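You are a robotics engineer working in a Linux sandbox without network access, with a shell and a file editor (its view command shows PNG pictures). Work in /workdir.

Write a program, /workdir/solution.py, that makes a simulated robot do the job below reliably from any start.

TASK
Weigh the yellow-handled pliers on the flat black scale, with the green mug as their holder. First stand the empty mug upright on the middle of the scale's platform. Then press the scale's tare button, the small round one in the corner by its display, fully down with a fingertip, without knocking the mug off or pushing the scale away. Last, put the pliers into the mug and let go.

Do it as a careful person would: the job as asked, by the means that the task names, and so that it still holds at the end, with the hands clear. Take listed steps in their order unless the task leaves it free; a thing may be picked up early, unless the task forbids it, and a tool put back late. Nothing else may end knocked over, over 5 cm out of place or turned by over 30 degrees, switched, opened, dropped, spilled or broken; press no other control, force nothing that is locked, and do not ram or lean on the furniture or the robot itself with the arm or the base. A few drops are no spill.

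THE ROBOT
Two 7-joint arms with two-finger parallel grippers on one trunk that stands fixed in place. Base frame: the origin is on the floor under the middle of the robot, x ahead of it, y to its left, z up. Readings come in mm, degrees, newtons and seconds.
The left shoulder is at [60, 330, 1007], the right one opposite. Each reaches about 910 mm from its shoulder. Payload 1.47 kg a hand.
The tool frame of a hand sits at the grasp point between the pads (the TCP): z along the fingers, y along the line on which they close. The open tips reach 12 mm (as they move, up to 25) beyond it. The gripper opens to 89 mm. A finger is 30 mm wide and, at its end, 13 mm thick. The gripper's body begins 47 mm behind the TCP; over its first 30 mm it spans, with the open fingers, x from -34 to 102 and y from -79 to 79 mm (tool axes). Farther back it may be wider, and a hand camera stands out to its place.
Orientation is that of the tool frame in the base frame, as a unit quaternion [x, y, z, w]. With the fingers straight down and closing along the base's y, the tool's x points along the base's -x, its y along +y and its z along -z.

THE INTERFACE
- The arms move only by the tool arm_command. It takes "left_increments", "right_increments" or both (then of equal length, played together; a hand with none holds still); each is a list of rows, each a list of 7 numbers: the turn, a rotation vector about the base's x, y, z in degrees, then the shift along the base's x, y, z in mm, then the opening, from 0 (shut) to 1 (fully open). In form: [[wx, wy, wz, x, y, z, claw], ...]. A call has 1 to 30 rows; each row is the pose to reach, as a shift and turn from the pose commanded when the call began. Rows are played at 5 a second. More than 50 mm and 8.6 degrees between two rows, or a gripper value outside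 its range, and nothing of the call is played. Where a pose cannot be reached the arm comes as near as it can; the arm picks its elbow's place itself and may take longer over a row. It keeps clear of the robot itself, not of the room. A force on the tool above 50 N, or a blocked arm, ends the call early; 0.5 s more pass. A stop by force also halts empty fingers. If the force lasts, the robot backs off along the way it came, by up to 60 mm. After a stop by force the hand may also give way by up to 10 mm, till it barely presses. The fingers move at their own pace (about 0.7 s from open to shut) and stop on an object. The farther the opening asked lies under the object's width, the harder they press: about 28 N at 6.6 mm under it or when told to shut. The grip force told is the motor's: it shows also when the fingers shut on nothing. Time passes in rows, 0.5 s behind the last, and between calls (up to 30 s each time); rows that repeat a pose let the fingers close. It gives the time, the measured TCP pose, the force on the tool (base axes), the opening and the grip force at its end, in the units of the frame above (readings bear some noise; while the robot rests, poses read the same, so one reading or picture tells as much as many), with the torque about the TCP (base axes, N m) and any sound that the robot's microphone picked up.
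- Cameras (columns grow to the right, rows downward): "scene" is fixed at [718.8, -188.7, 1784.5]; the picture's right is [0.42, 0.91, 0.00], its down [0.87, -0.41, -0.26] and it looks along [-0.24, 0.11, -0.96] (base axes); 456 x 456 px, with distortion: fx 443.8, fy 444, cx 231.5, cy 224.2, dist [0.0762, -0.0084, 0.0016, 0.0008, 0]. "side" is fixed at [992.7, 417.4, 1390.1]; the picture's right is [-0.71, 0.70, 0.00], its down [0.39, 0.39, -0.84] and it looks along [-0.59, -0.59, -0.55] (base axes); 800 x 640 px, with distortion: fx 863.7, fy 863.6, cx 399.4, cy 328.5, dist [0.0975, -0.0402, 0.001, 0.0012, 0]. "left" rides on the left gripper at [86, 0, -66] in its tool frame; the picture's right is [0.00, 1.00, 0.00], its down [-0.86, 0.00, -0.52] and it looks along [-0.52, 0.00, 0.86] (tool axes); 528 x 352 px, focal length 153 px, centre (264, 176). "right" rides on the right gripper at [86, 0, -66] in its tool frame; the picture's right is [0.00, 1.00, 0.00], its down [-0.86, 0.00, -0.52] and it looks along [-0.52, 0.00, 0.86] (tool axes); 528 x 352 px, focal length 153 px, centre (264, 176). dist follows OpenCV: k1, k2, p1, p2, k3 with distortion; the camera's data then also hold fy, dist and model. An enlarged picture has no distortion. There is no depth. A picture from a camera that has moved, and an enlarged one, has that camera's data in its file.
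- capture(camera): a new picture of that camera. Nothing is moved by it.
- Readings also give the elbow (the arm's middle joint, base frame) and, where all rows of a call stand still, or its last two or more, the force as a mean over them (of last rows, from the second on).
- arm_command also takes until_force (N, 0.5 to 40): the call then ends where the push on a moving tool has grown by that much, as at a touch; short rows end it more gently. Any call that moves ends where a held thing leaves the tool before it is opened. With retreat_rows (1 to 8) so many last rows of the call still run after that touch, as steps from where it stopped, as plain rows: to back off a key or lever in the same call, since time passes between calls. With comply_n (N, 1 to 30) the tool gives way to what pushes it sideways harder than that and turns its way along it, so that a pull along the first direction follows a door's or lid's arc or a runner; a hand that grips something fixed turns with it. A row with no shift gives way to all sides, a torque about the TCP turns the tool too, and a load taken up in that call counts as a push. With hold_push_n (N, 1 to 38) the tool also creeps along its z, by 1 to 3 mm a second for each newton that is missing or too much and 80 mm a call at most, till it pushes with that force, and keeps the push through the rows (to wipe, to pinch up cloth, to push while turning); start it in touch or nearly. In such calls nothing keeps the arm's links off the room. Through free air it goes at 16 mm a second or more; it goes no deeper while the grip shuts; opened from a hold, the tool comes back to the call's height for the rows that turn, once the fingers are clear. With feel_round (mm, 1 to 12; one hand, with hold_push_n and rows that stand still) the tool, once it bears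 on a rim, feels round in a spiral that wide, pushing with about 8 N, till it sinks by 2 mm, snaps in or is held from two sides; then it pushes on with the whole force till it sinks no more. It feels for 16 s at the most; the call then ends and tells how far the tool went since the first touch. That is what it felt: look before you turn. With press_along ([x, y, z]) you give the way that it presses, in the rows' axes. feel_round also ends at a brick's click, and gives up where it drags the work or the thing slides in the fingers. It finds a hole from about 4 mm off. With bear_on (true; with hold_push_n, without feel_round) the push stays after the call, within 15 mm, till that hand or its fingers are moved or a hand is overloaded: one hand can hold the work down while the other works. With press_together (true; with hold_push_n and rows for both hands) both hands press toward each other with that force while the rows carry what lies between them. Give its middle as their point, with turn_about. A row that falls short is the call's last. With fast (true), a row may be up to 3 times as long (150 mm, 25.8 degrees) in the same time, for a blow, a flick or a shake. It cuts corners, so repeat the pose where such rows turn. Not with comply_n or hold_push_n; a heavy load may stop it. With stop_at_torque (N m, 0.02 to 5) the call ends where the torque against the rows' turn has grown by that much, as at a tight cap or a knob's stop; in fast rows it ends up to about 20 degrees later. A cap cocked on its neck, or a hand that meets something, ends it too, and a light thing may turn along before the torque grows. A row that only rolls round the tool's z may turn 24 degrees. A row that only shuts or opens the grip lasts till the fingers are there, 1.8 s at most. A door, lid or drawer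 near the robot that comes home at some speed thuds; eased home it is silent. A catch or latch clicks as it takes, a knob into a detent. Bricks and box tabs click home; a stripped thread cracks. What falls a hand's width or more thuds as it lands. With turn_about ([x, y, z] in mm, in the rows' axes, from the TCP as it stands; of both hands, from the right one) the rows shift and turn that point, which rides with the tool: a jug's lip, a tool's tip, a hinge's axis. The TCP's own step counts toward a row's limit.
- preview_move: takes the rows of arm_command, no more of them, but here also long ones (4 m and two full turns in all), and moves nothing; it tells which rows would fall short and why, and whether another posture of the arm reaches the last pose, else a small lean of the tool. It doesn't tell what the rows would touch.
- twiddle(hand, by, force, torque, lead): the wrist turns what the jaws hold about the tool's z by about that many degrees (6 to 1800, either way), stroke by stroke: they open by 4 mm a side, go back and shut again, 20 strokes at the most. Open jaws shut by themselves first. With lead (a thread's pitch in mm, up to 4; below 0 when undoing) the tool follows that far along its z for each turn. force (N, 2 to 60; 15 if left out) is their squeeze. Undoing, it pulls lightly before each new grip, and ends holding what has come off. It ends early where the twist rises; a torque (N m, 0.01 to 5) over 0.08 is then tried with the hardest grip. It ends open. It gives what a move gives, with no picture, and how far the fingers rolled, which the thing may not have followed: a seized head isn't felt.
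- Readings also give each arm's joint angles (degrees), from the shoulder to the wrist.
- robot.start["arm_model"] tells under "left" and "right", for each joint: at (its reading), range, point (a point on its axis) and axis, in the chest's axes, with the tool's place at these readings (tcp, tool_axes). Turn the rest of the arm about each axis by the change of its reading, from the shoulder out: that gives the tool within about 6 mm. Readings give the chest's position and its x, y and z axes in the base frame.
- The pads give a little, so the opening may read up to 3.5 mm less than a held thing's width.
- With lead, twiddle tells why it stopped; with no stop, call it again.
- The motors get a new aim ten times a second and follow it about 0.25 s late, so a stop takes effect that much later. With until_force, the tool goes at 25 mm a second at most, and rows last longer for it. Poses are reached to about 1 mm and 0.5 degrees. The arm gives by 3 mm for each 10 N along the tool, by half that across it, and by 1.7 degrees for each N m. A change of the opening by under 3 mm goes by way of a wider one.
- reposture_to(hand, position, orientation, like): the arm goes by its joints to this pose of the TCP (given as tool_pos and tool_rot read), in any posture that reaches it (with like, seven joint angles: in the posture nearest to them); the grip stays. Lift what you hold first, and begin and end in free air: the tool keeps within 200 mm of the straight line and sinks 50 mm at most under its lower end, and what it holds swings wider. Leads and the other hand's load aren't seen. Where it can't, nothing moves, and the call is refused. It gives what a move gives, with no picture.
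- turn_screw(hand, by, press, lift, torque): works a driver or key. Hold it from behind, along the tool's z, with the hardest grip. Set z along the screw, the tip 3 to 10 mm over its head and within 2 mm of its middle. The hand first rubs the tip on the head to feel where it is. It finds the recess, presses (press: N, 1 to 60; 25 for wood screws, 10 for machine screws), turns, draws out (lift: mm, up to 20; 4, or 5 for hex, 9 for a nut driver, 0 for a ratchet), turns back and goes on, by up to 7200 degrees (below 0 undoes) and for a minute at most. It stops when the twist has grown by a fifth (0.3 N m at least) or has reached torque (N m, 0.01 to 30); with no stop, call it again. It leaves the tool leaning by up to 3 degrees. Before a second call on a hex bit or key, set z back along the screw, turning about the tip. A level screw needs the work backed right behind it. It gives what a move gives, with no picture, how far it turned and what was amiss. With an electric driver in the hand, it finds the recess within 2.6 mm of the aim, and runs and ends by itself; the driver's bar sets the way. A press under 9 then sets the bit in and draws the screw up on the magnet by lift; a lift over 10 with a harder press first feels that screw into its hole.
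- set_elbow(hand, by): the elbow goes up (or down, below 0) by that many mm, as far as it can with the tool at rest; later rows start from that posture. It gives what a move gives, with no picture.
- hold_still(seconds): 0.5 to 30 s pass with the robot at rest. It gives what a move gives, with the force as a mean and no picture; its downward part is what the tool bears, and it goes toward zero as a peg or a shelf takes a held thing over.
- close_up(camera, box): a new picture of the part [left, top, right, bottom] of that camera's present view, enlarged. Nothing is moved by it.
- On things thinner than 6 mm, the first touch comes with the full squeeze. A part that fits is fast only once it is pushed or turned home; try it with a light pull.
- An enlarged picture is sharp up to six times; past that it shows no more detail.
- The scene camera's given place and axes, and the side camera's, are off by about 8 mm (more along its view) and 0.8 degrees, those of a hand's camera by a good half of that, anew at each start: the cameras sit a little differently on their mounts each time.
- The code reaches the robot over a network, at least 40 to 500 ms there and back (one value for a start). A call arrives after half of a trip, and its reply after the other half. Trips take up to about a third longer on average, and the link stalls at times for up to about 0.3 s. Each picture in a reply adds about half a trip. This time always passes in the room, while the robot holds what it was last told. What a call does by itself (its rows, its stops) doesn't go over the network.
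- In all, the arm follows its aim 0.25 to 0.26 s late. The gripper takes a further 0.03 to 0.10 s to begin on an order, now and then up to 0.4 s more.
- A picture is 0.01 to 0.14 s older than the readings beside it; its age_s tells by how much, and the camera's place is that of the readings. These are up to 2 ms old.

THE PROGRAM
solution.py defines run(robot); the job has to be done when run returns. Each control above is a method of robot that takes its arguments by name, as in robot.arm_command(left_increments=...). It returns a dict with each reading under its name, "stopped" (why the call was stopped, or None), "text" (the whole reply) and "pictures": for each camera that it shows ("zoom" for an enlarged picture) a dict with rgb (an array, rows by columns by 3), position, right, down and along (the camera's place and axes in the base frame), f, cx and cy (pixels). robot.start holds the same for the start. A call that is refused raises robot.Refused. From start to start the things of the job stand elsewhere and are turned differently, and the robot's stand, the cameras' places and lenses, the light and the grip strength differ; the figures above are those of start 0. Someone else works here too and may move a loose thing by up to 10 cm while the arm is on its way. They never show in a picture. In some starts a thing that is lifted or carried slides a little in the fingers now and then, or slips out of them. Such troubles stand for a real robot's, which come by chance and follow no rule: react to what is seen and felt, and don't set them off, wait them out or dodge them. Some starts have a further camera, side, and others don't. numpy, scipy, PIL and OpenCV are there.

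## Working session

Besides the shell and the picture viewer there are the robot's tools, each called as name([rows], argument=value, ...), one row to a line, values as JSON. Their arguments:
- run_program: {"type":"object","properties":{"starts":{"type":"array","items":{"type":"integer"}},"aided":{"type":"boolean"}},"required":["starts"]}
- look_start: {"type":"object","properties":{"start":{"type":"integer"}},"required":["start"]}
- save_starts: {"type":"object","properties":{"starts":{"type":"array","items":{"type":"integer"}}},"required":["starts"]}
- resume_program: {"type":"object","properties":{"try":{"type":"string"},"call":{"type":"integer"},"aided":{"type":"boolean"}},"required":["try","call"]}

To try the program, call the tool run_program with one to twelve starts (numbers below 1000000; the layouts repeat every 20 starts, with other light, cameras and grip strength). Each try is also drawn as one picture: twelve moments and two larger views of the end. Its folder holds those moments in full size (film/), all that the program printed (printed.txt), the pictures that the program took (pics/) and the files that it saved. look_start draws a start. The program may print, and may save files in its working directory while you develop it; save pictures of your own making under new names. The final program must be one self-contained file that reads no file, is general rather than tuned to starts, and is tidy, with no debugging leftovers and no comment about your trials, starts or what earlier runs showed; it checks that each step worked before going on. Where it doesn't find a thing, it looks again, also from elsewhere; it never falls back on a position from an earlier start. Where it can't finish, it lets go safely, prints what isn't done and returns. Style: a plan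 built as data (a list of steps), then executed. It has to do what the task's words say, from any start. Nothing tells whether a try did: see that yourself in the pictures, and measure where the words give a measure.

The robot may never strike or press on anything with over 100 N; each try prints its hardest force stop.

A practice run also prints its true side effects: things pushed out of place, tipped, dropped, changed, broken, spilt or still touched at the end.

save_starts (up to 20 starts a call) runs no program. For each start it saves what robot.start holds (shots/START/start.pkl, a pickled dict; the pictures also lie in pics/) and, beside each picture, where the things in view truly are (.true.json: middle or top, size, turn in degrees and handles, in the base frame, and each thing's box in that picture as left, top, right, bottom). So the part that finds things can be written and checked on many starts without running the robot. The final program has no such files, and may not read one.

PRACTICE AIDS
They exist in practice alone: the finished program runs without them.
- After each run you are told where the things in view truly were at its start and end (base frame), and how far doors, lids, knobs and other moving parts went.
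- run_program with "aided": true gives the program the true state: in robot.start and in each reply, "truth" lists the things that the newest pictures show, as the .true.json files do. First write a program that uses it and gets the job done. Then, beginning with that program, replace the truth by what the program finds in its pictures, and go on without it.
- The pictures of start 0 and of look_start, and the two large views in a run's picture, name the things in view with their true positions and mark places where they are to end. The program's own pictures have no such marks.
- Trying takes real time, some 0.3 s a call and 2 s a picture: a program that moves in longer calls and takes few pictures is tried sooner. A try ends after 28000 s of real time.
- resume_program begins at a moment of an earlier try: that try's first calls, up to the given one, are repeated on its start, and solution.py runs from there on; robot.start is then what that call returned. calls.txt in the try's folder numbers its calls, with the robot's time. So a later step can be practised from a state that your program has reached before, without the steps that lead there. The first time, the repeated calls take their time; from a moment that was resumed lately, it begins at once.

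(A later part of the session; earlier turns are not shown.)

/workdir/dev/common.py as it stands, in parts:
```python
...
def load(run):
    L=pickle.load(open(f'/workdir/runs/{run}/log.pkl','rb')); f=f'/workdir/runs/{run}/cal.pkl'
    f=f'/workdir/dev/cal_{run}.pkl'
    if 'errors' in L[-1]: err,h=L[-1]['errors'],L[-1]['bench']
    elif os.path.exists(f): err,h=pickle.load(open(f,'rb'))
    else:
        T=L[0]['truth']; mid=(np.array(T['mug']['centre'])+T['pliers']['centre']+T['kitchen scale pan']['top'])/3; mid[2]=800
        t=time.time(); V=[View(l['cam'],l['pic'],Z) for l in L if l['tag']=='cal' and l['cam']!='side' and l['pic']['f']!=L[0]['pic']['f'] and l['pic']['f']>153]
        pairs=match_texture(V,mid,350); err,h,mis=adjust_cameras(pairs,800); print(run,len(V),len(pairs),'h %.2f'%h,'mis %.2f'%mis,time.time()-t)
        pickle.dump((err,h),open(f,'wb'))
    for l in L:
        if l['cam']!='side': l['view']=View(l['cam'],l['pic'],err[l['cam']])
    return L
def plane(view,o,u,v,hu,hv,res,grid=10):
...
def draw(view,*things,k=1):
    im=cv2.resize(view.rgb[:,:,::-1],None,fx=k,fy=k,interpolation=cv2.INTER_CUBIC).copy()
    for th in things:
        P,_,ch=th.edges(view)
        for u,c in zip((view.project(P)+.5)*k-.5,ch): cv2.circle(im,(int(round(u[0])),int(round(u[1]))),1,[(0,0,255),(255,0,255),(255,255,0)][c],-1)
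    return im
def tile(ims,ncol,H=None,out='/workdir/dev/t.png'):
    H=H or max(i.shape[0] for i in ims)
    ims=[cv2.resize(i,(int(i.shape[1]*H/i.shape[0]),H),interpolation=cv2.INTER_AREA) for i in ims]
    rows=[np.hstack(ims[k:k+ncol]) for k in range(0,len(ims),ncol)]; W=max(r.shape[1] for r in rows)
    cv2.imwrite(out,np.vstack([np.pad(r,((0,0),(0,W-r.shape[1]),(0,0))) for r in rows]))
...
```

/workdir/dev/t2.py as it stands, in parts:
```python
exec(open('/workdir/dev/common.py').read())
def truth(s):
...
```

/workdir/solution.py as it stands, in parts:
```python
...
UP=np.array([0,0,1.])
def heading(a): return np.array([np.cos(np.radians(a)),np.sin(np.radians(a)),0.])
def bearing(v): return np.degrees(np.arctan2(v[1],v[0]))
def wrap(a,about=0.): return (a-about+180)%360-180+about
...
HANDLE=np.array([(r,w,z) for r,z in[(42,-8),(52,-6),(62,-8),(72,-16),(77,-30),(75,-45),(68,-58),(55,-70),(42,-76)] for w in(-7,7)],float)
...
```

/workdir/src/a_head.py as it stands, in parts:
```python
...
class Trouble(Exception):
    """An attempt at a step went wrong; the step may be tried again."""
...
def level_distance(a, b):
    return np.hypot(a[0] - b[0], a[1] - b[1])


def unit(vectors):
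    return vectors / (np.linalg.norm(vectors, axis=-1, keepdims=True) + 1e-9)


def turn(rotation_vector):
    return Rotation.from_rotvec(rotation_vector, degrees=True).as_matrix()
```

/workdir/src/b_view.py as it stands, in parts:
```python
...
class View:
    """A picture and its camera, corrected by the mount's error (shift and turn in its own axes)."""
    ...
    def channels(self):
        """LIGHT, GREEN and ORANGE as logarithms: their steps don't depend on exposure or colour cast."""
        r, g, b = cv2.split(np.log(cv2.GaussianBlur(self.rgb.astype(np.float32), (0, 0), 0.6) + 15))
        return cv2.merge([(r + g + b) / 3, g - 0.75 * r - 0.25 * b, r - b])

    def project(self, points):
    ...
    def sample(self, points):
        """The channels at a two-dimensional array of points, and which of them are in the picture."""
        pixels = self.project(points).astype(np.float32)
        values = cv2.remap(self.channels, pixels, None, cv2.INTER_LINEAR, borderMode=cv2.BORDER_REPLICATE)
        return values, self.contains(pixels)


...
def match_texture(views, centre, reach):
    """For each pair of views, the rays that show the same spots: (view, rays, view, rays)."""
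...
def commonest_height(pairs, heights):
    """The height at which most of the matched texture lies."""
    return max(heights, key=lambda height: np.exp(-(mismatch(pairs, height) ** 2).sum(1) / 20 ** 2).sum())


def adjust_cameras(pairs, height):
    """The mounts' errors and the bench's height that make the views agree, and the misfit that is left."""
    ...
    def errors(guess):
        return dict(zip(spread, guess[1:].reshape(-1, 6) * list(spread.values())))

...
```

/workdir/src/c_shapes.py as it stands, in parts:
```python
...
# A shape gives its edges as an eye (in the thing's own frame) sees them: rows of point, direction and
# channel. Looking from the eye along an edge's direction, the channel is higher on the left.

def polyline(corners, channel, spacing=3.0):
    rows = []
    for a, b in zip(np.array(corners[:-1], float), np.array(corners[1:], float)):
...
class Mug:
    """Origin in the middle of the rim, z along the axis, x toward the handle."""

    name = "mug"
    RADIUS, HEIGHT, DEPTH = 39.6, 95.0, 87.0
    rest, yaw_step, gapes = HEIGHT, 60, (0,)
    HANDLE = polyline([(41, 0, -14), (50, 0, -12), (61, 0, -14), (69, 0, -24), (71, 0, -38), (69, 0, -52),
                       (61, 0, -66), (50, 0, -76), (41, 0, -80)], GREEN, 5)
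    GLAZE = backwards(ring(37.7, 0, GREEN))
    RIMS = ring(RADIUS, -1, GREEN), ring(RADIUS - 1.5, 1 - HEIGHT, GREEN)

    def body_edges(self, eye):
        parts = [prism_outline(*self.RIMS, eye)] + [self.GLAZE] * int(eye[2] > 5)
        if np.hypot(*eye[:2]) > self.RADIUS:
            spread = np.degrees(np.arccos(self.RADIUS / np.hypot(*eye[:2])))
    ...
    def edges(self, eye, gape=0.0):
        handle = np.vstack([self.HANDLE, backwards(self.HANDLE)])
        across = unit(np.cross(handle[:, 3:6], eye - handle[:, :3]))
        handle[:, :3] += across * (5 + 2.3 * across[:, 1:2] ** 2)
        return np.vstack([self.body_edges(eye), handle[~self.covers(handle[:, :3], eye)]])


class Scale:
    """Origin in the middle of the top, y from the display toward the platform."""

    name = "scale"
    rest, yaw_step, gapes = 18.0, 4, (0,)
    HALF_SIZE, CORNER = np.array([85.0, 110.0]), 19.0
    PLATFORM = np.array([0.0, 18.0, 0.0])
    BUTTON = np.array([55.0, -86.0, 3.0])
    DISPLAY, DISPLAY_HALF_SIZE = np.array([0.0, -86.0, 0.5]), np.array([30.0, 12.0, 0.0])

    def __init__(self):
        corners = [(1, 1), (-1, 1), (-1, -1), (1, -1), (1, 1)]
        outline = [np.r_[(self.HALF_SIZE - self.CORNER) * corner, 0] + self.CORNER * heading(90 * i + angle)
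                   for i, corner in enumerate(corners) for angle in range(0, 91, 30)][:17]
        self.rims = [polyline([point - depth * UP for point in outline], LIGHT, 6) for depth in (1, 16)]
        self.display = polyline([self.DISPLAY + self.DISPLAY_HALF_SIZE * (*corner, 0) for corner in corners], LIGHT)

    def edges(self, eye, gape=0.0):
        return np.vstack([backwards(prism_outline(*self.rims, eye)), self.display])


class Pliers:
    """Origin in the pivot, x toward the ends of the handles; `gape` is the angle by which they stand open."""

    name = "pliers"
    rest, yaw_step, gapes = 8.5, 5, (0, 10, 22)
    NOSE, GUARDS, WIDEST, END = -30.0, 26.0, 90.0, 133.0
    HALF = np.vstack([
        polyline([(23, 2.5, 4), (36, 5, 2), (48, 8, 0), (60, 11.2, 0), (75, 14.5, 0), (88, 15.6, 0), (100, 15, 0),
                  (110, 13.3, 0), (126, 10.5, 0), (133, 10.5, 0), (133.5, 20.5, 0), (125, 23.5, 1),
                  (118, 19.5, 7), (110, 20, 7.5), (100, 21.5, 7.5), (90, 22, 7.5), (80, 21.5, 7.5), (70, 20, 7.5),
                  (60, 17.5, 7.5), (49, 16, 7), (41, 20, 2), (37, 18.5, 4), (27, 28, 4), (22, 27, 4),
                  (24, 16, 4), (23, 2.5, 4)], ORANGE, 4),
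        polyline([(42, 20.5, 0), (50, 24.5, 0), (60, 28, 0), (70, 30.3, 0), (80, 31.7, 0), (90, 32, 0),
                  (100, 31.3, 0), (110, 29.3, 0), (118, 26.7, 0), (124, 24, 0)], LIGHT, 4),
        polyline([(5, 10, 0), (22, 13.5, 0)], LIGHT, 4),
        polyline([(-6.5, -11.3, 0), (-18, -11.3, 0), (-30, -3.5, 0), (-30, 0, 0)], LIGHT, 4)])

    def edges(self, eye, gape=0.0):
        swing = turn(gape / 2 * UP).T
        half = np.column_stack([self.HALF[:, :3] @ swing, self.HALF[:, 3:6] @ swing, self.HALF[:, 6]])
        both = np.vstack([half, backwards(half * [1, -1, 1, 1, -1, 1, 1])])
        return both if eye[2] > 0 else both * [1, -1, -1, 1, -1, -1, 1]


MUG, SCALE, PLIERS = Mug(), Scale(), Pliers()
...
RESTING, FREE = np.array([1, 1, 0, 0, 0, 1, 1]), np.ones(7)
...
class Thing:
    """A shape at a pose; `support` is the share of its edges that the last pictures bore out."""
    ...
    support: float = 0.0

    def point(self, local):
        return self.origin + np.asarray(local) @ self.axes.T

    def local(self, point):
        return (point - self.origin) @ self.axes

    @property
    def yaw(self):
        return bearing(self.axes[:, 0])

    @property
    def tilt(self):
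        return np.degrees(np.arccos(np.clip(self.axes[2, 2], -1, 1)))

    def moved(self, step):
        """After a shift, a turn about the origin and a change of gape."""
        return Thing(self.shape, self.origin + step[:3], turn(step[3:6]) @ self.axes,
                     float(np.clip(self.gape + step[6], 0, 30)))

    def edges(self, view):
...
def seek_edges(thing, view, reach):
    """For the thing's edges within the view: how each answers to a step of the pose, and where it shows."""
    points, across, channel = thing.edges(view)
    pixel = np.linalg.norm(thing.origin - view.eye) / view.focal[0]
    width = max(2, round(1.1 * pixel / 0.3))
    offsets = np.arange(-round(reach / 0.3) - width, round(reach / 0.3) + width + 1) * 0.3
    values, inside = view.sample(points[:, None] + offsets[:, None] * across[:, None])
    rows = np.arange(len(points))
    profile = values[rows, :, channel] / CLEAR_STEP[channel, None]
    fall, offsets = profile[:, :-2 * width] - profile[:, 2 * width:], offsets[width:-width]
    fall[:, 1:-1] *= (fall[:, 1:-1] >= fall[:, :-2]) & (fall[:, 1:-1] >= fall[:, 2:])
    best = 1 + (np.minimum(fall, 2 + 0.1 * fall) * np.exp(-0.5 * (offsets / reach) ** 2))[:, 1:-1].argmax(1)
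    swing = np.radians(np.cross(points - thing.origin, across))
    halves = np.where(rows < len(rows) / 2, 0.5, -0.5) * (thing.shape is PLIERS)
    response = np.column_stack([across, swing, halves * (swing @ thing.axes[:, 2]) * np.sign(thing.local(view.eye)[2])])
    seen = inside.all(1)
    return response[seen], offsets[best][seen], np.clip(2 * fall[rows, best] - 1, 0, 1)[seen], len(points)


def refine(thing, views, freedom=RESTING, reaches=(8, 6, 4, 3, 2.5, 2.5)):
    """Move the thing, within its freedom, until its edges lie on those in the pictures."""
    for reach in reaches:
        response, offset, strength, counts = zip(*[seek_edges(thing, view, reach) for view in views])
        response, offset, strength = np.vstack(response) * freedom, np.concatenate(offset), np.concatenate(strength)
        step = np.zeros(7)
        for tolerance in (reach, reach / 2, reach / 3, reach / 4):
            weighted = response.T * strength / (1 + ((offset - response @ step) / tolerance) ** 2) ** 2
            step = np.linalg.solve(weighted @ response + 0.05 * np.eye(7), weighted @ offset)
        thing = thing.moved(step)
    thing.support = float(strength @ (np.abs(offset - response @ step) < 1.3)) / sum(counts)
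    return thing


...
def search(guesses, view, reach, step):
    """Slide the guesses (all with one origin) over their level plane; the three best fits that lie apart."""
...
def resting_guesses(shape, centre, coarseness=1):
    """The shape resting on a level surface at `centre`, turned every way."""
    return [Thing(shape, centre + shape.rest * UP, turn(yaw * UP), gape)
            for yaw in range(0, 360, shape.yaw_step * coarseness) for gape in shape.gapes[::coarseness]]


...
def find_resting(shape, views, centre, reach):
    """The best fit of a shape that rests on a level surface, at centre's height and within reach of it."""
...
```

```bash
cd /workdir; python3 - <<'E'
s=open('src/c_shapes.py').read()
s=s.replace('''    rest, yaw_step, gapes = HEIGHT, 60, (0,)
''','''    middle, size, enough = (0, 0, -HEIGHT / 2), 75, 0.18
    rest, yaw_step, gapes = HEIGHT, 60, (0,)
''').replace('''    rest, yaw_step, gapes = 18.0, 4, (0,)
''','''    middle, size, enough = (0, 0, 0), 135, 0.3
    rest, yaw_step, gapes = 18.0, 4, (0,)
''').replace('''    rest, yaw_step, gapes = 8.5, 5, (0, 10, 22)
''','''    middle, size, enough = (50, 0, 0), 85, 0.3
    rest, yaw_step, gapes = 8.5, 5, (0, 10, 22)
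''')
s=s.replace('''# channel. Looking from the eye along an edge's direction, the channel is higher on the left.
''','''# channel. Looking from the eye along an edge's direction, the channel is higher on the left.
# It lies within `size` of its `middle`, rests with its origin `rest` above a surface, and counts as seen
# when a share of `enough` of its edges shows.
''')
s=s.replace('''    @property
    def yaw(self):''','''    @property
    def middle(self):
        return self.point(self.shape.middle)

    @property
    def yaw(self):''')
s=s.replace('''    thing.support = float(strength @ (np.abs(offset - response @ step) < 1.3)) / sum(counts)
''','''    borne_out = np.split(strength * (np.abs(offset - response @ step) < 1.3), np.cumsum(counts)[:-1])
    thing.support = np.sqrt(np.mean([part.mean() ** 2 for part in borne_out]))
''')
s=s.replace('''response, offset, strength, counts = zip(*[seek_edges(thing, view, reach) for view in views])
''','''response, offset, strength = zip(*[seek_edges(thing, view, reach) for view in views])
        counts = [len(part) for part in offset]
''')
s=s.replace('''    seen = inside.all(1)
    return response[seen], offsets[best][seen], np.clip(2 * fall[rows, best] - 1, 0, 1)[seen], len(points)
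''','''    return response, offsets[best], np.clip(2 * fall[rows, best] - 1, 0, 1) * inside.all(1)
''').replace('''For the thing's edges within the view: how each answers to a step of the pose, and where it shows.''','''For the thing's edges: how each answers to a step of the pose, how far off it shows, and how clearly.''')
s+='''

def read_display(scale, view):
    """"zero" for a single digit, "load" for three, None where the display can't be made out."""
    x, y = np.meshgrid(np.arange(-27, 27.5, 0.5), np.arange(-4, 8.5, 0.5))
    values, inside = view.sample(scale.point(SCALE.DISPLAY + np.stack([x, y, np.zeros_like(x)], -1)))
    ink = values[..., LIGHT] < np.percentile(values[..., LIGHT], 85) - 0.4
    left, figure, sign, right = (ink[(low < x) & (x < high)].mean()
                                 for low, high in ((-25, -18), (-15, -4), (4, 15), (18, 25)))
    if inside.all() and 0.2 < figure < 0.85:
        if max(left, right) < 0.03 and 0.2 < sign < 0.85:
            return "zero"
        if 0.15 < min(left, right) and max(left, right) < 0.85:
            return "load"
    return None
'''
s=s.replace('''""""zero" for a single digit, "load" for three, None where the display can't be made out."""''','''"""What the display shows: "zero" (one digit), "load" (three), or None where it can't be made out."""''')
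open('src/c_shapes.py','w').write(s)
E
cat > src/d_robot.py <<'E'


# ---------------------------------------------------------------- the robot
#
# A pose is [x, y, z, yaw, pitch]. The fingers close along a level line, the hand's camera stands out
# toward `yaw`, and `pitch` leans the fingers that way from straight down.

CAMERAS = ("scene", "left", "right")
FULL_GAP = 89.0


def tool_axes(yaw, pitch):
    x, z = heading(yaw) * cos(pitch) + UP * sin(pitch), heading(yaw) * sin(pitch) - UP * cos(pitch)
    return np.column_stack([x, heading(yaw - 90), z])


def shifted(pose, shift):
    return pose + np.r_[shift, 0, 0]


def at_height(pose, height):
    return shifted(pose, (height - pose[2]) * UP)


def backed(pose, distance):
    return shifted(pose, -distance * tool_axes(*pose[3:])[:, 2])


def fingertip(gap):
    """How far the fingers reach beyond the TCP at this gap."""
    return np.sqrt(55 ** 2 - (gap / 2 - 9) ** 2) - 30.5


class Arm:
    """One arm. `trail` holds the poses that it has come through since its fingers last moved."""

    WRIST_BEHIND, WRIST_ASIDE, SPAN = 247.0, 76.0, 649.0

    def __init__(self, rig, name):
        self.rig, self.name = rig, name
        self.side = 1 if name == "left" else -1
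        start = rig.robot.start
        self.shoulder = start["chest position"] + np.dot(start["arm_model"][name]["point"][1], start["chest axes"])
        self.last_yaw = self.radial(self.position)
        self.opening = 1.0
        self.trail = []

    def read(self, key):
        return self.rig.readings[f"{self.name}_{key}"]

    @property
    def position(self):
        return np.array(self.read("tool_pos"))

    @property
    def axes(self):
        return Rotation.from_quat(self.read("tool_rot")).as_matrix()

    @property
    def pose(self):
        pitch = np.degrees(np.arctan2(self.axes[2, 0], -self.axes[2, 2]))
        return np.r_[self.position, wrap(bearing(self.axes[:, 1]) + 90, self.last_yaw), pitch]

    def radial(self, point):
        return bearing(point[:2] - self.shoulder[:2])

    def slack(self, pose):
        """How far the pose lies within the ring that the arm works well in."""
        along = tool_axes(*pose[3:])[:, 2]
        wrist = pose[:3] - self.WRIST_BEHIND * along - self.shoulder
        stretch = np.hypot(wrist @ along, np.linalg.norm(np.cross(wrist, along)) - self.WRIST_ASIDE)
        return min(self.SPAN - stretch, np.hypot(*wrist[:2]) - 200)

    def is_at(self, pose):
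        return np.linalg.norm(self.position - pose[:3]) < 6 and np.abs(self.pose - pose)[3:].max() < 3

    def command(self, rows, **options):
        return self.rig.call("arm_command", **{f"{self.name}_increments": rows}, **options)

    def swing(self, pose):
        """Go by the joints, through free air, into the elbow-up posture."""
        radial = self.radial(pose)
        self.rig.call("reposture_to", hand=self.name, position=pose[:3].tolist(),
                      orientation=Rotation.from_matrix(tool_axes(*pose[3:])).as_quat().tolist(),
                      like=[-self.side * radial, 30, 0, 90, 0, 60 - pose[4], self.side * (pose[3] - radial)])
        self.last_yaw = pose[3]
        self.command([[0, 0, 0, 0, 0, 0, self.opening]] * 2)
        if not self.is_at(pose):
            raise Trouble(f"the {self.name} arm didn't get where it was sent")

    def move(self, pose, pace=30.0, guard=None):
        """Go straight there at `pace` mm a row, or until the push has grown by `guard`; False if stopped."""
        self.trail.append(self.pose)
        way = pose - self.pose
        count = 1 + int(max(np.linalg.norm(way[:3]) / pace, np.hypot(*way[3:]) / 6))
        for part in np.array_split(np.linspace(self.pose, pose, count + 1)[1:], 1 + count // 28):
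            rows = [[*Rotation.from_matrix(tool_axes(*aim[3:]) @ self.axes.T).as_rotvec(degrees=True),
                     *(aim[:3] - self.position), self.opening] for aim in part]
            reply = self.command(rows + rows[-1:] * 2, **({"until_force": guard} if guard else {}))
            self.last_yaw = part[-1][3]
            if reply["stopped"]:
                return False
        return True

    def go(self, pose, pace=30.0, guard=None):
        if not self.move(pose, pace, guard):
            raise Trouble(f"the {self.name} arm stopped: {self.rig.readings['stopped']}")
        if not self.is_at(pose):
            raise Trouble(f"the {self.name} arm fell short")

    def grip(self, gap):
        self.opening = gap / FULL_GAP
        self.command([[0, 0, 0, 0, 0, 0, self.opening]] * 2)
        self.trail = []

    def push(self):
        """The mean upward force on the tool."""
        self.rig.call("hold_still", seconds=1)
        return self.read("mean force")[2]

    @property
    def is_gripping(self):
        return self.read("finger_gap") > self.opening * FULL_GAP + 3 and self.read("finger_force") > 8


class Rig:
    """The robot with its arms, its newest readings and the errors of its cameras' mounts."""

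    def __init__(self, robot):
        self.robot = robot
        self.readings = dict(robot.start)
        self.arms = {name: Arm(self, name) for name in ("left", "right")}
        self.errors = {camera: np.zeros(6) for camera in CAMERAS}
        self.first_views = {camera: View(camera, robot.start["pictures"][camera], np.zeros(6)) for camera in CAMERAS}
        self.first_frames = {name: (arm.position, arm.axes) for name, arm in self.arms.items()}

    def call(self, control, **arguments):
        try:
            reply = getattr(self.robot, control)(**arguments)
        except self.robot.Refused as refusal:
            raise Trouble(f"{control} was refused: {refusal}") from refusal
        self.readings.update(reply)
        return reply

    def other(self, arm):
        return self.arms["left" if arm.name == "right" else "right"]

    def look(self, camera, centre, radius):
        """A new picture, enlarged to what lies within `radius` of `centre`."""
        lens = self.first_views[camera]
        if camera in self.arms:
            position, axes = self.first_frames[camera]
            centre = position + axes @ ((centre - self.arms[camera].position) @ self.arms[camera].axes)
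        across = unit(np.cross(centre - lens.eye, lens.axes.T[:2]))
        corners = np.clip(lens.project(centre + radius * np.vstack([across, -across])), 0, lens.size)
        steps = np.gcd(*lens.size)
        step = lens.size // steps
        size = step * int(np.clip(np.ceil(np.ptp(corners, axis=0) / step).max(), np.ceil(steps / 6), steps))
        corner = np.clip((corners.min(0) + corners.max(0) - size) // 2, 0, lens.size - size).astype(int)
        reply = self.call("close_up", camera=camera, box=[*corner.tolist(), *(corner + size).tolist()])
        return View(camera, reply["pictures"]["zoom"], self.errors[camera])
E
cat > src/e_plan.py <<'E'


# ---------------------------------------------------------------- choosing how to hold things

FINGER_BOX = np.array([[-15, 37, -47], [15, 79, 16]])
PALM_BOX = np.array([[-34, 0, -200], [102, 90, -47]])
UPRIGHT_PITCH = 75.0


def clearance(points, pose, *boxes):
    """The least distance from the points to these parts of the hand."""
    local = (points - pose[:3]) @ tool_axes(*pose[3:])
    local[:, 1] = np.abs(local[:, 1])
    return min(np.linalg.norm(local - np.clip(local, *box), axis=1).min() for box in boxes)


def in_hand(thing, pose):
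    """The thing's pose in the tool's frame."""
    axes = tool_axes(*pose[3:])
    return replace(thing, origin=(thing.origin - pose[:3]) @ axes, axes=axes.T @ thing.axes)


def carried(held, pose):
    """Where a held thing is with the hand at this pose."""
    axes = tool_axes(*pose[3:])
    return replace(held, origin=pose[:3] + axes @ held.origin, axes=axes @ held.axes)


def bringing(held, point, target, yaw, pitch):
    """The pose that brings this point of a held thing to the target."""
    return np.r_[target - tool_axes(yaw, pitch) @ held.point(point), yaw, pitch]


def best_of(options, what):
    options = list(options)
    if not options:
        raise Trouble(f"the arms have no way to {what}")
    return max(options, key=lambda option: option[0])[1:]


def mug_grasps(arms, mug, scale):
    """Rated ways to hold the mug across its body, clear of its handle: (rating, arm, pose)."""
    rim, handle = mug.point(MUG.RIMS[0][::3, :3]), mug.point(MUG.HANDLE[:, :3])
    for arm, swing in itertools.product(arms, range(-90, 91, 5)):
        yaw = arm.radial(mug.origin) + swing
        if abs(heading(yaw + 90) @ mug.axes[:, 2]) > sin(6):
            continue
        for pitch, depth, short in itertools.product(range(0, 65, 5), (8, 13, 18, 24), (0, 4)):
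            pose = np.r_[mug.point((0, 0, -depth)) - short * heading(yaw), yaw, pitch]
            slack = arm.slack(pose)
            if slack > 3 and clearance(rim, pose, PALM_BOX) > 5:
                room = clearance(handle, pose, FINGER_BOX, PALM_BOX) - 7
                if room > 3:
                    yield (min(room, 15) + 0.4 * min(slack, 40) + 0.6 * min(depth, 20) - 0.4 * short
                           - 0.05 * pitch - 0.03 * abs(swing)), arm, pose


def mug_placings(arm, held, scale):
    """Rated poses that stand the held mug on the platform, its handle away from the button: (rating, pose)."""
    platform = scale.point(SCALE.PLATFORM)
    pitch = np.degrees(np.arctan2(held.axes[0, 2], -held.axes[2, 2]))
    for swing in range(-80, 81, 5):
        pose = bringing(held, (0, 0, -MUG.HEIGHT), platform, arm.radial(platform) + swing, pitch)
        apart = abs(wrap(carried(held, pose).yaw - bearing(scale.point(SCALE.BUTTON) - platform)))
        if apart > 50 and arm.slack(pose) > 5:
            yield 0.5 * min(arm.slack(pose), 40) - 0.1 * abs(swing) - 0.1 * abs(pose[3] - arm.pose[3]), pose


def insertions(arm, mug):
    """Rated yaws from which this arm can hold the pliers upright over the mug: (rating, yaw)."""
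    for swing in range(-90, 91, 10):
        pose = np.r_[mug.origin + 90 * UP, arm.radial(mug.origin) + swing, UPRIGHT_PITCH]
        if arm.slack(pose) > 10:
            yield 0.3 * min(arm.slack(pose), 80) - 0.3 * abs(swing), pose[3]


def clutter(view, points):
    """The share of these points at which the picture doesn't look like the plain surface."""
    values, inside = view.sample(points[None])
    usual = np.median(view.channels[::4, ::4], axis=(0, 1))
    return ((np.abs(values[0] - usual) > [0.8, 0.25, 0.4]).any(1) & inside[0]).mean()


def pliers_width(pliers, along):
    """The pliers' width where fingers at this distance from the pivot meet them."""
    outline = PLIERS.edges(UP, pliers.gape)
    return 2 * outline[np.abs(outline[:, 0] - along) < 15, 1].max()


def pliers_grasps(arms, pliers, mug, view):
    """Rated ways to hold the pliers across their handles, camera toward the ends: (rating, arm, pose, gap)."""
    obstacle = mug.point(np.vstack([MUG.RIMS[0][:, :3], MUG.RIMS[1][:, :3], MUG.HANDLE[:, :3]]))
    for arm, along, lean in itertools.product(arms, (85, 75, 65, 100, 110), (0, 15, -15, 30, -30)):
        width = pliers_width(pliers, along)
        gap = min(width + 14, FULL_GAP)
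        height = fingertip(width - 4) * cos(lean) + 15 * abs(sin(lean)) + 3 - PLIERS.rest
        pitch = lean + np.degrees(np.arcsin(pliers.axes[2, 0]))
        pose = np.r_[pliers.point((along - height * np.tan(np.radians(lean)), 0, height)),
                     wrap(pliers.yaw, arm.radial(pliers.origin)), pitch]
        slack = min(arm.slack(pose), arm.slack(shifted(pose, 90 * UP)))
        ratings = [rating for rating, _ in insertions(arm, mug)]
        if ratings and slack > 3 and gap > width + 6 and clearance(obstacle, pose, FINGER_BOX, PALM_BOX) > 10:
            footprints = pliers.point([(along + x, side * (gap / 2 + y), 0) for x in range(-18, 19, 4)
                                       for y in range(2, 23, 4) for side in (1, -1)])
            yield (max(ratings) + 0.3 * min(slack, 40) - 0.2 * abs(along - 85) - 0.5 * abs(lean)
                   - 100 * clutter(view, footprints)), arm, pose, gap


def turning_places(arm, start, mug, yaw):
    """Rated poses beside the mug, well in from the bench's near edge, to turn the pliers upright at."""
    for radius, aside in itertools.product((230, 280, 330, 400), range(-40, 41, 10)):
        spot = mug.origin + radius * heading(bearing(start[:3] - mug.origin) + aside)
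        pose = np.r_[spot[:2], start[2], yaw, start[4]]
        if arm.slack(pose) > 10:
            yield np.hypot(*spot[:2]) - 0.7 * radius, pose
E
cat > src/f_job.py <<'E'


# ---------------------------------------------------------------- what is known of the job

class Job:
    """The bench, the things as they were last seen, and the arm that is at work."""

    SEARCH_REACH = 480
    FREE_HEIGHT = 235

    def __init__(self, robot):
        self.rig = Rig(robot)
        self.centre = None
        self.things = {}
        self.arm = None
        self.held = None
        self.tared = False

    def stations(self, arm):
        """Poses from which this hand overlooks the bench; the last is where it waits."""
        inward, outward = (arm.radial(self.centre) + arm.side * aside for aside in (12, 35))
        near = np.r_[(arm.shoulder + 520 * heading(inward))[:2], self.centre[2] + self.FREE_HEIGHT]
        away = np.r_[(arm.shoulder + 400 * heading(outward))[:2], near[2] + 80]
        return [np.r_[near, inward - arm.side * 100, 0], np.r_[near, inward, 45],
                np.r_[away, wrap(bearing(self.centre - away), outward), 30]]

    def surfaces(self, shape, place):
        """The heights on which a thing may rest about this place."""
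        scale = self.things.get(SCALE)
        on_scale = shape is not SCALE and scale and level_distance(place, scale.origin) < 250
        return [self.centre[2]] + ([scale.origin[2]] if on_scale else [])

    def sight(self, thing, cameras=CAMERAS, reach=25):
        """The thing as the cameras now show it, within reach of where it was; None if it isn't there."""
        shape = thing.shape
        self.views = [self.rig.look(camera, thing.middle, shape.size + reach) for camera in cameras]
        heights = self.surfaces(shape, thing.origin) if len(cameras) > 1 else [thing.origin[2] - shape.rest]
        fits = [find_resting(shape, self.views, np.r_[thing.origin[:2], height], reach) for height in heights]
        seen = max([refine(thing, self.views), *fits], key=lambda fit: fit.support)
        if seen.support < shape.enough:
            return None
        self.things[shape] = seen
        return seen

    def sight_on_bench(self, shape):
        """Search all that the cameras overlook from where they are."""
        guesses = resting_guesses(shape, self.centre, coarseness=2)
        places = [place for camera in CAMERAS for place in
                  search(guesses, self.rig.look(camera, self.centre, self.SEARCH_REACH), self.SEARCH_REACH, 5)]
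        places.sort(key=lambda place: -place.support)
        return next(filter(None, (self.sight(place, reach=50) for place in places[:4])), None)

    def find(self, shape):
        """Look for a thing where it was, then all over the bench, then from other places."""
        seen = shape in self.things and self.sight(self.things[shape]) or self.sight_on_bench(shape)
        for arm in self.rig.arms.values():
            for station in self.stations(arm) if not seen else ():
                arm.swing(station)
                seen = seen or self.sight_on_bench(shape)
        if not seen:
            self.things.pop(shape, None)
            raise Trouble(f"can't find the {shape.name}")
        return seen

    def confirm(self, shape, cameras):
        """The thing as it is now; it must still be about where it was last seen."""
        seen = self.sight(self.things[shape], cameras)
        if not seen:
            raise Trouble(f"can't see the {shape.name} at the expected place")
        return seen

    def free_pose(self, pose):
        return at_height(pose, max(pose[2], self.centre[2] + self.FREE_HEIGHT))

    def approach(self, shape, pose, distances, lead):
        """Close in on a grasp in stages, following the thing with the hand's camera."""
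        thing, arm = self.things[shape], self.arm
        arm.swing(self.free_pose(backed(pose, distances[0])))
        arm.go(backed(pose, distances[0]))
        for distance in [*distances[1:], 0, None]:
            seen = self.confirm(shape, [arm.name])
            swing = wrap(seen.yaw - thing.yaw)
            if level_distance(seen.middle, thing.middle) > 12 or abs(swing) > 20:
                raise Trouble(f"the {shape.name} moved")
            swing *= lead
            aim = np.r_[seen.origin + turn(swing * UP) @ (pose[:3] - thing.origin), pose[3] + swing, pose[4]]
            if distance is not None:
                arm.go(backed(aim, distance), pace=8, guard=5)

    def lift(self, shape, gap, height):
        """Grip, lift to this height and make sure that the thing came along."""
        self.arm.grip(gap)
        self.held = in_hand(self.things[shape], self.arm.pose)
        self.arm.go(at_height(self.arm.pose, height), pace=8)
        self.check_load()

    def check_load(self):
        if not self.arm.is_gripping or self.arm.push() > -1:
            raise Trouble(f"the hand doesn't hold the {self.held.shape.name}")

    def check_seat(self):
        """See how the held thing sits in the fingers now."""
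        self.check_load()
        thing = carried(self.held, self.arm.pose)
        self.views = [self.rig.look(camera, thing.middle, thing.shape.size + 25) for camera in self.rig.arms]
        seen = refine(thing, self.views, FREE, reaches=(12, 9, 6, 4, 3, 2.5, 2.5))
        if seen.support < thing.shape.enough:
            raise Trouble(f"can't see how the hand holds the {thing.shape.name}")
        self.held = in_hand(seen, self.arm.pose)

    def let_go(self):
        self.things[self.held.shape] = carried(self.held, self.arm.pose)
        self.arm.grip(FULL_GAP)
        self.held = None

    def clear_hand(self):
        """Put back what the working hand still holds, and take the hand up and out of the way."""
        arm = self.arm
        if not arm:
            return
        if self.held and arm.is_gripping:
            for pose in arm.trail[::-1]:
                arm.move(pose, pace=15, guard=8)
        if self.held:
            self.let_go()
        if arm.position[2] < self.centre[2] + self.FREE_HEIGHT - 10:
            arm.move(backed(arm.pose, 70), pace=15)
            arm.move(self.free_pose(arm.pose))
        arm.grip(FULL_GAP)
        arm.swing(self.stations(arm)[-1])
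        self.arm = None


# ---------------------------------------------------------------- the steps

def find_bench(job):
    """The bench's height, from its grain in the first pictures, ahead of the hands."""
    hands = np.mean([arm.position for arm in job.rig.arms.values()], axis=0)
    ahead = hands + 250 * heading(bearing(hands))
    shoulder = job.rig.arms["left"].shoulder[2]
    pairs = match_texture(job.rig.first_views.values(), np.r_[ahead[:2], shoulder - 250], 450)
    if not pairs:
        raise Trouble("can't make out the bench")
    job.centre = np.r_[ahead[:2], commonest_height(pairs, np.arange(shoulder - 500, shoulder, 5))]


def calibrate(job):
    """Look at the bench from several sides and adjust the cameras until they agree."""
    views = []
    for arm in job.rig.arms.values():
        views.append(job.rig.look(arm.name, job.centre, 250))
        for station in job.stations(arm):
            arm.swing(station)
            views.append(job.rig.look(arm.name, job.centre, 220))
    views.append(job.rig.look("scene", job.centre, 280))
    pairs = match_texture(views, job.centre, 350)
    if {view.camera for pair in pairs for view in pair[::2]} != set(CAMERAS):
        raise Trouble("the cameras share too little of the bench")
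    job.rig.errors, job.centre[2], job.misfit = adjust_cameras(pairs, job.centre[2])


def cameras_agree(job):
    return job.misfit < 1.5


def pick_mug(job):
    scale, mug = job.find(SCALE), job.find(MUG)
    job.tared = False
    job.arm, pose = best_of(mug_grasps(job.rig.arms.values(), mug, scale), "hold the mug")
    job.approach(MUG, pose, distances=(110, 70, 35), lead=0)
    foot = job.things[MUG].origin[2] - MUG.HEIGHT
    job.lift(MUG, 45, pose[2] + scale.origin[2] + 14 - foot)


def place_mug(job):
    arm = job.arm
    for _ in range(4):
        scale = job.things[SCALE]
        pose, = best_of(mug_placings(arm, job.held, scale), "stand the mug on the scale")
        if np.linalg.norm(shifted(pose, 14 * UP)[:3] - arm.position) < 5 and arm.is_at(shifted(pose, 14 * UP)):
            break
        arm.go(shifted(pose, 14 * UP), pace=20, guard=6)
        job.check_seat()
        job.confirm(SCALE, CAMERAS)
    arm.move(shifted(pose, -8 * UP), pace=1.5, guard=4)
    if arm.position[2] > pose[2] + 5:
        raise Trouble("the mug didn't get down to the platform")
    job.let_go()


def mug_stands(job):
    scale, mug = job.find(SCALE), job.find(MUG)
    foot = scale.local(mug.point((0, 0, -MUG.HEIGHT))) - SCALE.PLATFORM
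    return np.hypot(*foot[:2]) < (18 if job.tared else 8) and abs(foot[2]) < 5 and mug.tilt < 5


def press_tare(job):
    def over_button(arm, scale, height):
        button = scale.point(SCALE.BUTTON)
        yaw = wrap(bearing(button - job.things[MUG].origin), arm.radial(button))
        return np.r_[button + (fingertip(0) + height) * UP, yaw, 0]

    scale = job.things[SCALE]
    arm, = best_of([(min(arm.slack(over_button(arm, scale, 100)), 100)
                     - 0.1 * abs(over_button(arm, scale, 0)[3] - arm.radial(scale.origin)), arm)
                    for arm in job.rig.arms.values()], "press the button")
    job.arm = arm
    arm.swing(job.free_pose(over_button(arm, scale, 0)))
    arm.grip(0)
    for height in (110, 12):
        scale = job.confirm(SCALE, [arm.name])
        arm.go(over_button(arm, scale, height), guard=6 if height < 100 else None)
    arm.move(over_button(arm, scale, -6), pace=1, guard=4)
    arm.command([[0, 0, 0, 0, 0, 0, 0]] * 10, hold_push_n=10)
    push, pressed = arm.push(), arm.pose
    arm.go(over_button(arm, scale, 110))
    arm.grip(FULL_GAP)
    display = read_display(job.confirm(SCALE, [arm.name]), job.views[0])
    job.tared = display == "zero"
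    print("push", push, pressed, display)


def scale_is_tared(job):
    return job.tared


def pick_pliers(job):
    pliers = job.find(PLIERS)
    job.arm, pose, gap = best_of(pliers_grasps(job.rig.arms.values(), pliers, job.things[MUG], job.views[0]),
                                 "hold the pliers")
    job.arm.grip(gap)
    job.approach(PLIERS, pose, distances=(110, 65, 28), lead=1)
    job.lift(PLIERS, 30, pose[2] + 75)


def carry_pliers(job):
    arm, mug = job.arm, job.things[MUG]
    yaw, = best_of(insertions(arm, mug), "reach over the mug")
    beside, = best_of(turning_places(arm, arm.pose, mug, yaw), "turn the pliers upright")
    arm.go(beside, pace=20)
    pitch = UPRIGHT_PITCH - np.degrees(np.arctan2(job.held.axes[2, 0], -job.held.axes[0, 0]) - np.pi)
    pitch = wrap(pitch)
    over = bringing(job.held, (PLIERS.GUARDS, 0, 0), mug.origin + 80 * UP, yaw, UPRIGHT_PITCH)
    arm.go(np.r_[beside[:2], over[2:]], pace=20)
    arm.go(over, pace=20)


def lower_pliers(job):
    arm = job.arm
    for _ in range(3):
        job.check_seat()
        mug = job.confirm(MUG, ["scene", job.rig.other(arm).name])
        over = bringing(job.held, (PLIERS.GUARDS, 0, 0), mug.origin + 80 * UP, *arm.pose[3:])
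        arm.go(over)
        nose = carried(job.held, over).point((PLIERS.NOSE, 0, 0))
        bottom = shifted(over, (mug.origin[2] - MUG.DEPTH - nose[2]) * UP)
        arm.move(shifted(bottom, -5 * UP), pace=4, guard=4)
        if arm.position[2] < bottom[2] + 15:
            job.let_go()
            return
        arm.go(over)
    raise Trouble("the pliers don't go into the mug")


def pliers_are_in(job):
    scale = job.find(SCALE)
    return "load" in [read_display(scale, view) for view in job.views]


@dataclass
class Step:
    goal: str
    actions: list
    check: object
    tries: int


PLAN = [
    Step("survey the bench", [find_bench, calibrate], cameras_agree, tries=2),
    Step("stand the mug on the middle of the platform", [pick_mug, place_mug], mug_stands, tries=8),
    Step("press the tare button", [press_tare], scale_is_tared, tries=4),
    Step("put the pliers into the mug", [pick_pliers, carry_pliers, lower_pliers], pliers_are_in, tries=8),
]


def attempt(job, step):
    """Try a step once, clear the hands and tell whether its goal is reached."""
    try:
        for action in step.actions:
            action(job)
    except Trouble as trouble:
        print(f"{step.goal}: {trouble}")
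    try:
        job.clear_hand()
        return step.check(job)
    except Trouble as trouble:
        print(f"{step.goal}: {trouble}")
        return False


def run(robot):
    job = Job(robot)
    for index, step in enumerate(PLAN):
        if not any(attempt(job, step) for _ in range(step.tries)):
            print("Not done:", "; ".join(step.goal for step in PLAN[index:]))
            return
    print("Done.")
E
cat > dev/hook.py <<'E'


# ================================================================ DEV HOOKS
import pickle, sys, time, traceback
np.set_printoptions(precision=1, suppress=True, linewidth=200)
LOG, TRUTH, LINES = [], {}, []
def note(*a):
    LINES.append(' '.join(str(x) for x in a))
_print = print
def print(*a):
    _print(*a); note('PRINT', *a)
def _truth(r):
    t = r.get('truth') or []
    if isinstance(t, dict): t = t['things']
    for x in t: TRUTH[x['name']] = x
def _true(shape):
    T = TRUTH
    try:
        if shape is MUG:
            t = T['mug']; c = np.array(t['centre']) - 18.7 * heading(t['yaw']); c[2] = t['foot_top_z'][1]; return c, t['yaw'], t['tilt']
        if shape is SCALE:
            t = T['kitchen scale pan']; return np.array(t['top']) - turn(t['yaw'] * UP) @ Scale.PLATFORM, t['yaw'], 0
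        t = T['pliers']; a = t['yaw']; c = np.array(t['centre']) - 51.2 * heading(a) - 9.1 * heading(a + 90); c[2] = t['foot_top_z'][0] + 8.5; return c, a, t['tilt']
    except KeyError: return None
def _cmp(th):
    s = '%s %s yaw %.0f tilt %.0f gape %.0f s %.2f' % (th.shape.name, th.origin, th.yaw, th.tilt, th.gape, th.support)
    t = _true(th.shape)
    if t: s += '  ERR %s a %.0f ttilt %s' % (th.origin - t[0], wrap(th.yaw - t[1]), t[2])
    return s
def _stack():
    return '/'.join(f.name for f in traceback.extract_stack()[:-2] if f.filename == __file__ or 'solution' in f.filename if not f.name.startswith('_') and f.name not in ('run', 'attempt', '<genexpr>', '<listcomp>', '<module>'))
_call = Rig.call
def _Call(self, control, **k):
    r = _call(self, control, **k); _truth(r)
    if control == 'close_up':
        LOG.append(dict(cam=k['camera'], tag=_stack(), pic=r['pictures']['zoom'], truth=dict(TRUTH), time=self.readings['time'], fits=[],
                        state={q: v for q, v in self.readings.items() if q not in ('pictures', 'text', 'truth', 'arm_model')}))
    elif control != 'hold_still':
        a = self.arms[k.get('hand') or ('left' if 'left_increments' in k else 'right')]
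        extra = [(q, r[q]) for q in r if q not in self.robot.start and 'joints allow' not in q and 'stopped' not in q and 'mean' not in q]
        note('  %6.1f' % r['time'], a.name[0], _stack(), a.pose, 'q', np.array(a.read('joint angles')).astype(int), 'F', a.read('ft_force'), 'gap', a.read('finger_gap'), a.read('finger_force'), (r['stopped'] or '')[:100], extra or '')
    else:
        note('   still', [(r.get(n + '_mean force'), r.get(n + '_moment')) for n in self.arms])
    return r
Rig.call = _Call
def _fit(views, th):
    for l in LOG[-len(views):]: l['fits'].append((th.shape.name, th.origin, th.axes, th.gape, th.support))
_sight = Job.sight
def _Sight(self, thing, *a, **k):
    r = _sight(self, thing, *a, **k)
    note('SEE', len(LOG) - len(self.views), [v.camera[0] for v in self.views], _cmp(r) if r else 'NONE ' + thing.shape.name)
    if r: _fit(self.views, r)
    return r
Job.sight = _Sight
_seat = Job.check_seat
def _Seat(self):
    before = self.held; _seat(self); th = carried(self.held, self.arm.pose); _fit(self.views, th)
    note('SEAT', len(LOG) - len(self.views), _cmp(th), 'shift', self.held.origin - before.origin, 'turn', Rotation.from_matrix(self.held.axes @ before.axes.T).as_rotvec(degrees=True))
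Job.check_seat = _Seat
_init = Job.__init__
JOBS = []
def _Init(self, robot):
    _init(self, robot); JOBS.append(self); _truth(robot.start)
Job.__init__ = _Init
_run = run
def run(robot):
    t0 = time.time()
    try: _run(robot)
    except Exception:
        note(traceback.format_exc()); _print(traceback.format_exc()[-900:])
    j = JOBS[-1]
    note('bench', j.centre, 'misfit', getattr(j, 'misfit', None), j.rig.errors)
    _print('t=%.0f pics=%d real=%.0f' % (j.rig.readings['time'], len(LOG), time.time() - t0))
    for l in LOG:
        l['pic'] = dict(l['pic']); l['pic']['rgb'] = cv2.imencode('.jpg', l['pic']['rgb'], [cv2.IMWRITE_JPEG_QUALITY, 97, cv2.IMWRITE_JPEG_SAMPLING_FACTOR, cv2.IMWRITE_JPEG_SAMPLING_FACTOR_444])[1]
    LOG[-1].update(errors=j.rig.errors, bench=j.centre[2])
    pickle.dump(LOG, open('log.pkl', 'wb')); open('trace.txt', 'w').write('\n'.join(LINES) + '\n')
E
cat > build.sh <<'E'
#!/bin/sh
cd /workdir; cat src/[a-z]_*.py > solution.py
[ "$1" = dev ] && cat dev/hook.py >> solution.py
python3 -m py_compile solution.py && wc -l solution.py
E
chmod +x build.sh
python3 - <<'E'
s=open('/workdir/src/f_job.py').read()
a=s.index('    pitch = UPRIGHT_PITCH - np'); b=s.index('    over = bringing(job.held, (PLIERS.GUARDS, 0, 0), mug.origin + 80 * UP, yaw')
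s=s[:a]+s[b:]
s=s.replace("        self.tared = False\n\n    def stations","        self.tared = False\n        self.views = []\n        self.misfit = np.inf\n\n    def stations")
open('/workdir/src/f_job.py','w').write(s)
s=open('/workdir/dev/common.py').read()
s=s.replace("[a-c]_*","[a-z]_*").replace("""    if 'errors' in L[-1]""","""    for l in L:
        if l['pic']['rgb'].ndim<3: l['pic']['rgb']=cv2.imdecode(l['pic']['rgb'],1)
    if 'errors' in L[-1]""")
open('/workdir/dev/common.py','w').write(s)
E
cat > dev/v.py <<'E'
exec(open('/workdir/dev/common.py').read())
run=sys.argv[1]; L=load(run); ncol=int(sys.argv[2]); H=int(sys.argv[3]); S={'mug':MUG,'scale':SCALE,'pliers':PLIERS}
idx=[]
for a in sys.argv[4:]:
    idx+=list(range(*map(int,a.split(':')))) if ':' in a else [int(a)]
ims=[]
for i in idx:
    l=L[i]; im=draw(l['view'],*[Thing(S[f[0]],*f[1:]) for f in l.get('fits',[])])
    cv2.putText(im,f"{i} {l['cam']} {l['tag'][:40]}",(3,16),0,.6,(0,255,255),2); ims.append(im)
tile(ims,ncol,H)
E
./build.sh dev; df -h /workdir | tail -1; du -sh runs/*
```

```text
1111 solution.py
/dev/vda        252G  1.7G   80G   3% /
8.7M	runs/002_start0
63M	runs/003_start0
44M	runs/004_start12
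38M	runs/004_start13
39M	runs/004_start14
26M	runs/004_start6
8.7M	runs/005_start20
```

run_program(starts=[1], aided=true)

```text
start 1: the program ran to its end; ended at 220 s after 130 calls; force stops 0; side effects: none; picture: runs/006_start1/film.png
truly, at the start (base frame, mm): mug middle [769.0, 66.0, 847.0], turned 42.0 degrees; kitchen scale pan top [580.0, 118.0, 818.0], turned 0.0 degrees; kitchen scale tare button middle [635.0, 14.0, 819.0], slid to -0.0 (shut 0.0, open 2.0); pliers middle [598.0, -275.0, 808.0], turned 29.0 degrees; duct tape roll middle [532.0, -124.0, 825.0], turned -52.0 degrees
truly, at the end (base frame, mm): mug middle [593.0, 131.0, 865.0], turned 43.0 degrees; kitchen scale pan top [580.0, 118.0, 818.0], turned 0.0 degrees; kitchen scale tare button middle [635.0, 14.0, 819.0], slid to -0.0 (shut 0.0, open 2.0); pliers middle [598.0, -275.0, 808.0], turned 29.0 degrees; roller wheel middle [558.0, -389.0, 816.0], turned to -0.2 degrees (shut 0.0, open 360.0); seam roller middle [519.0, -451.0, 812.0], turned -122.0 degrees; pliers handle middle [618.0, -291.0, 809.0], turned to 0.0 degrees (shut 0.0, open 28.0); tape release button middle [596.0, -532.0, 817.0], slid to -0.0 (shut 0.0, open 3.0); tape measure middle [573.0, -559.0, 817.0], turned -21.0 degrees; duct tape roll middle [532.0, -124.0, 825.0], turned -52.0 degrees; tape strip middle [699.0, -410.0, 800.0], turned -86.0 degrees; measuring tape middle [610.0, -601.0, 817.0], slid to 44.0 (shut 0.0, open 50.0); pencil middle [325.0, -605.0, 804.0], turned -98.0 degrees; kitchen scale middle [580.0, 100.0, 809.0], turned 0.0 degrees; measuring tape middle [657.0, -619.0, 817.0], slid to 50.0 (shut 0.0, open 50.0)
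truly, parts that move: kitchen scale tare button slides from 0 (shut) to 2 (open) mm: -0 at the start, -0 to 2 on the way, -0 at the end; pliers handle turns from 0 (shut) to 28 (open) degrees: 0 at the start, 0 to 0 on the way, 0 at the end; roller wheel turns from 0 (shut) to 360 (open) degrees: -0.2 at the start, -0.2 to -0.2 on the way, -0.2 at the end; tape release button slides from 0 (shut) to 3 (open) mm: -0 at the start, -0 to -0 on the way, -0 at the end; measuring tape slides from 0 (shut) to 50 (open) mm: 44 at the start, 44 to 50 on the way, 50 at the end
press the tare button: the left arm fell short
press the tare button: the left arm fell short
press the tare button: the left arm fell short
press the tare button: the left arm fell short
Not done: press the tare button; put the pliers into the mug
t=220 pics=44 real=387
```

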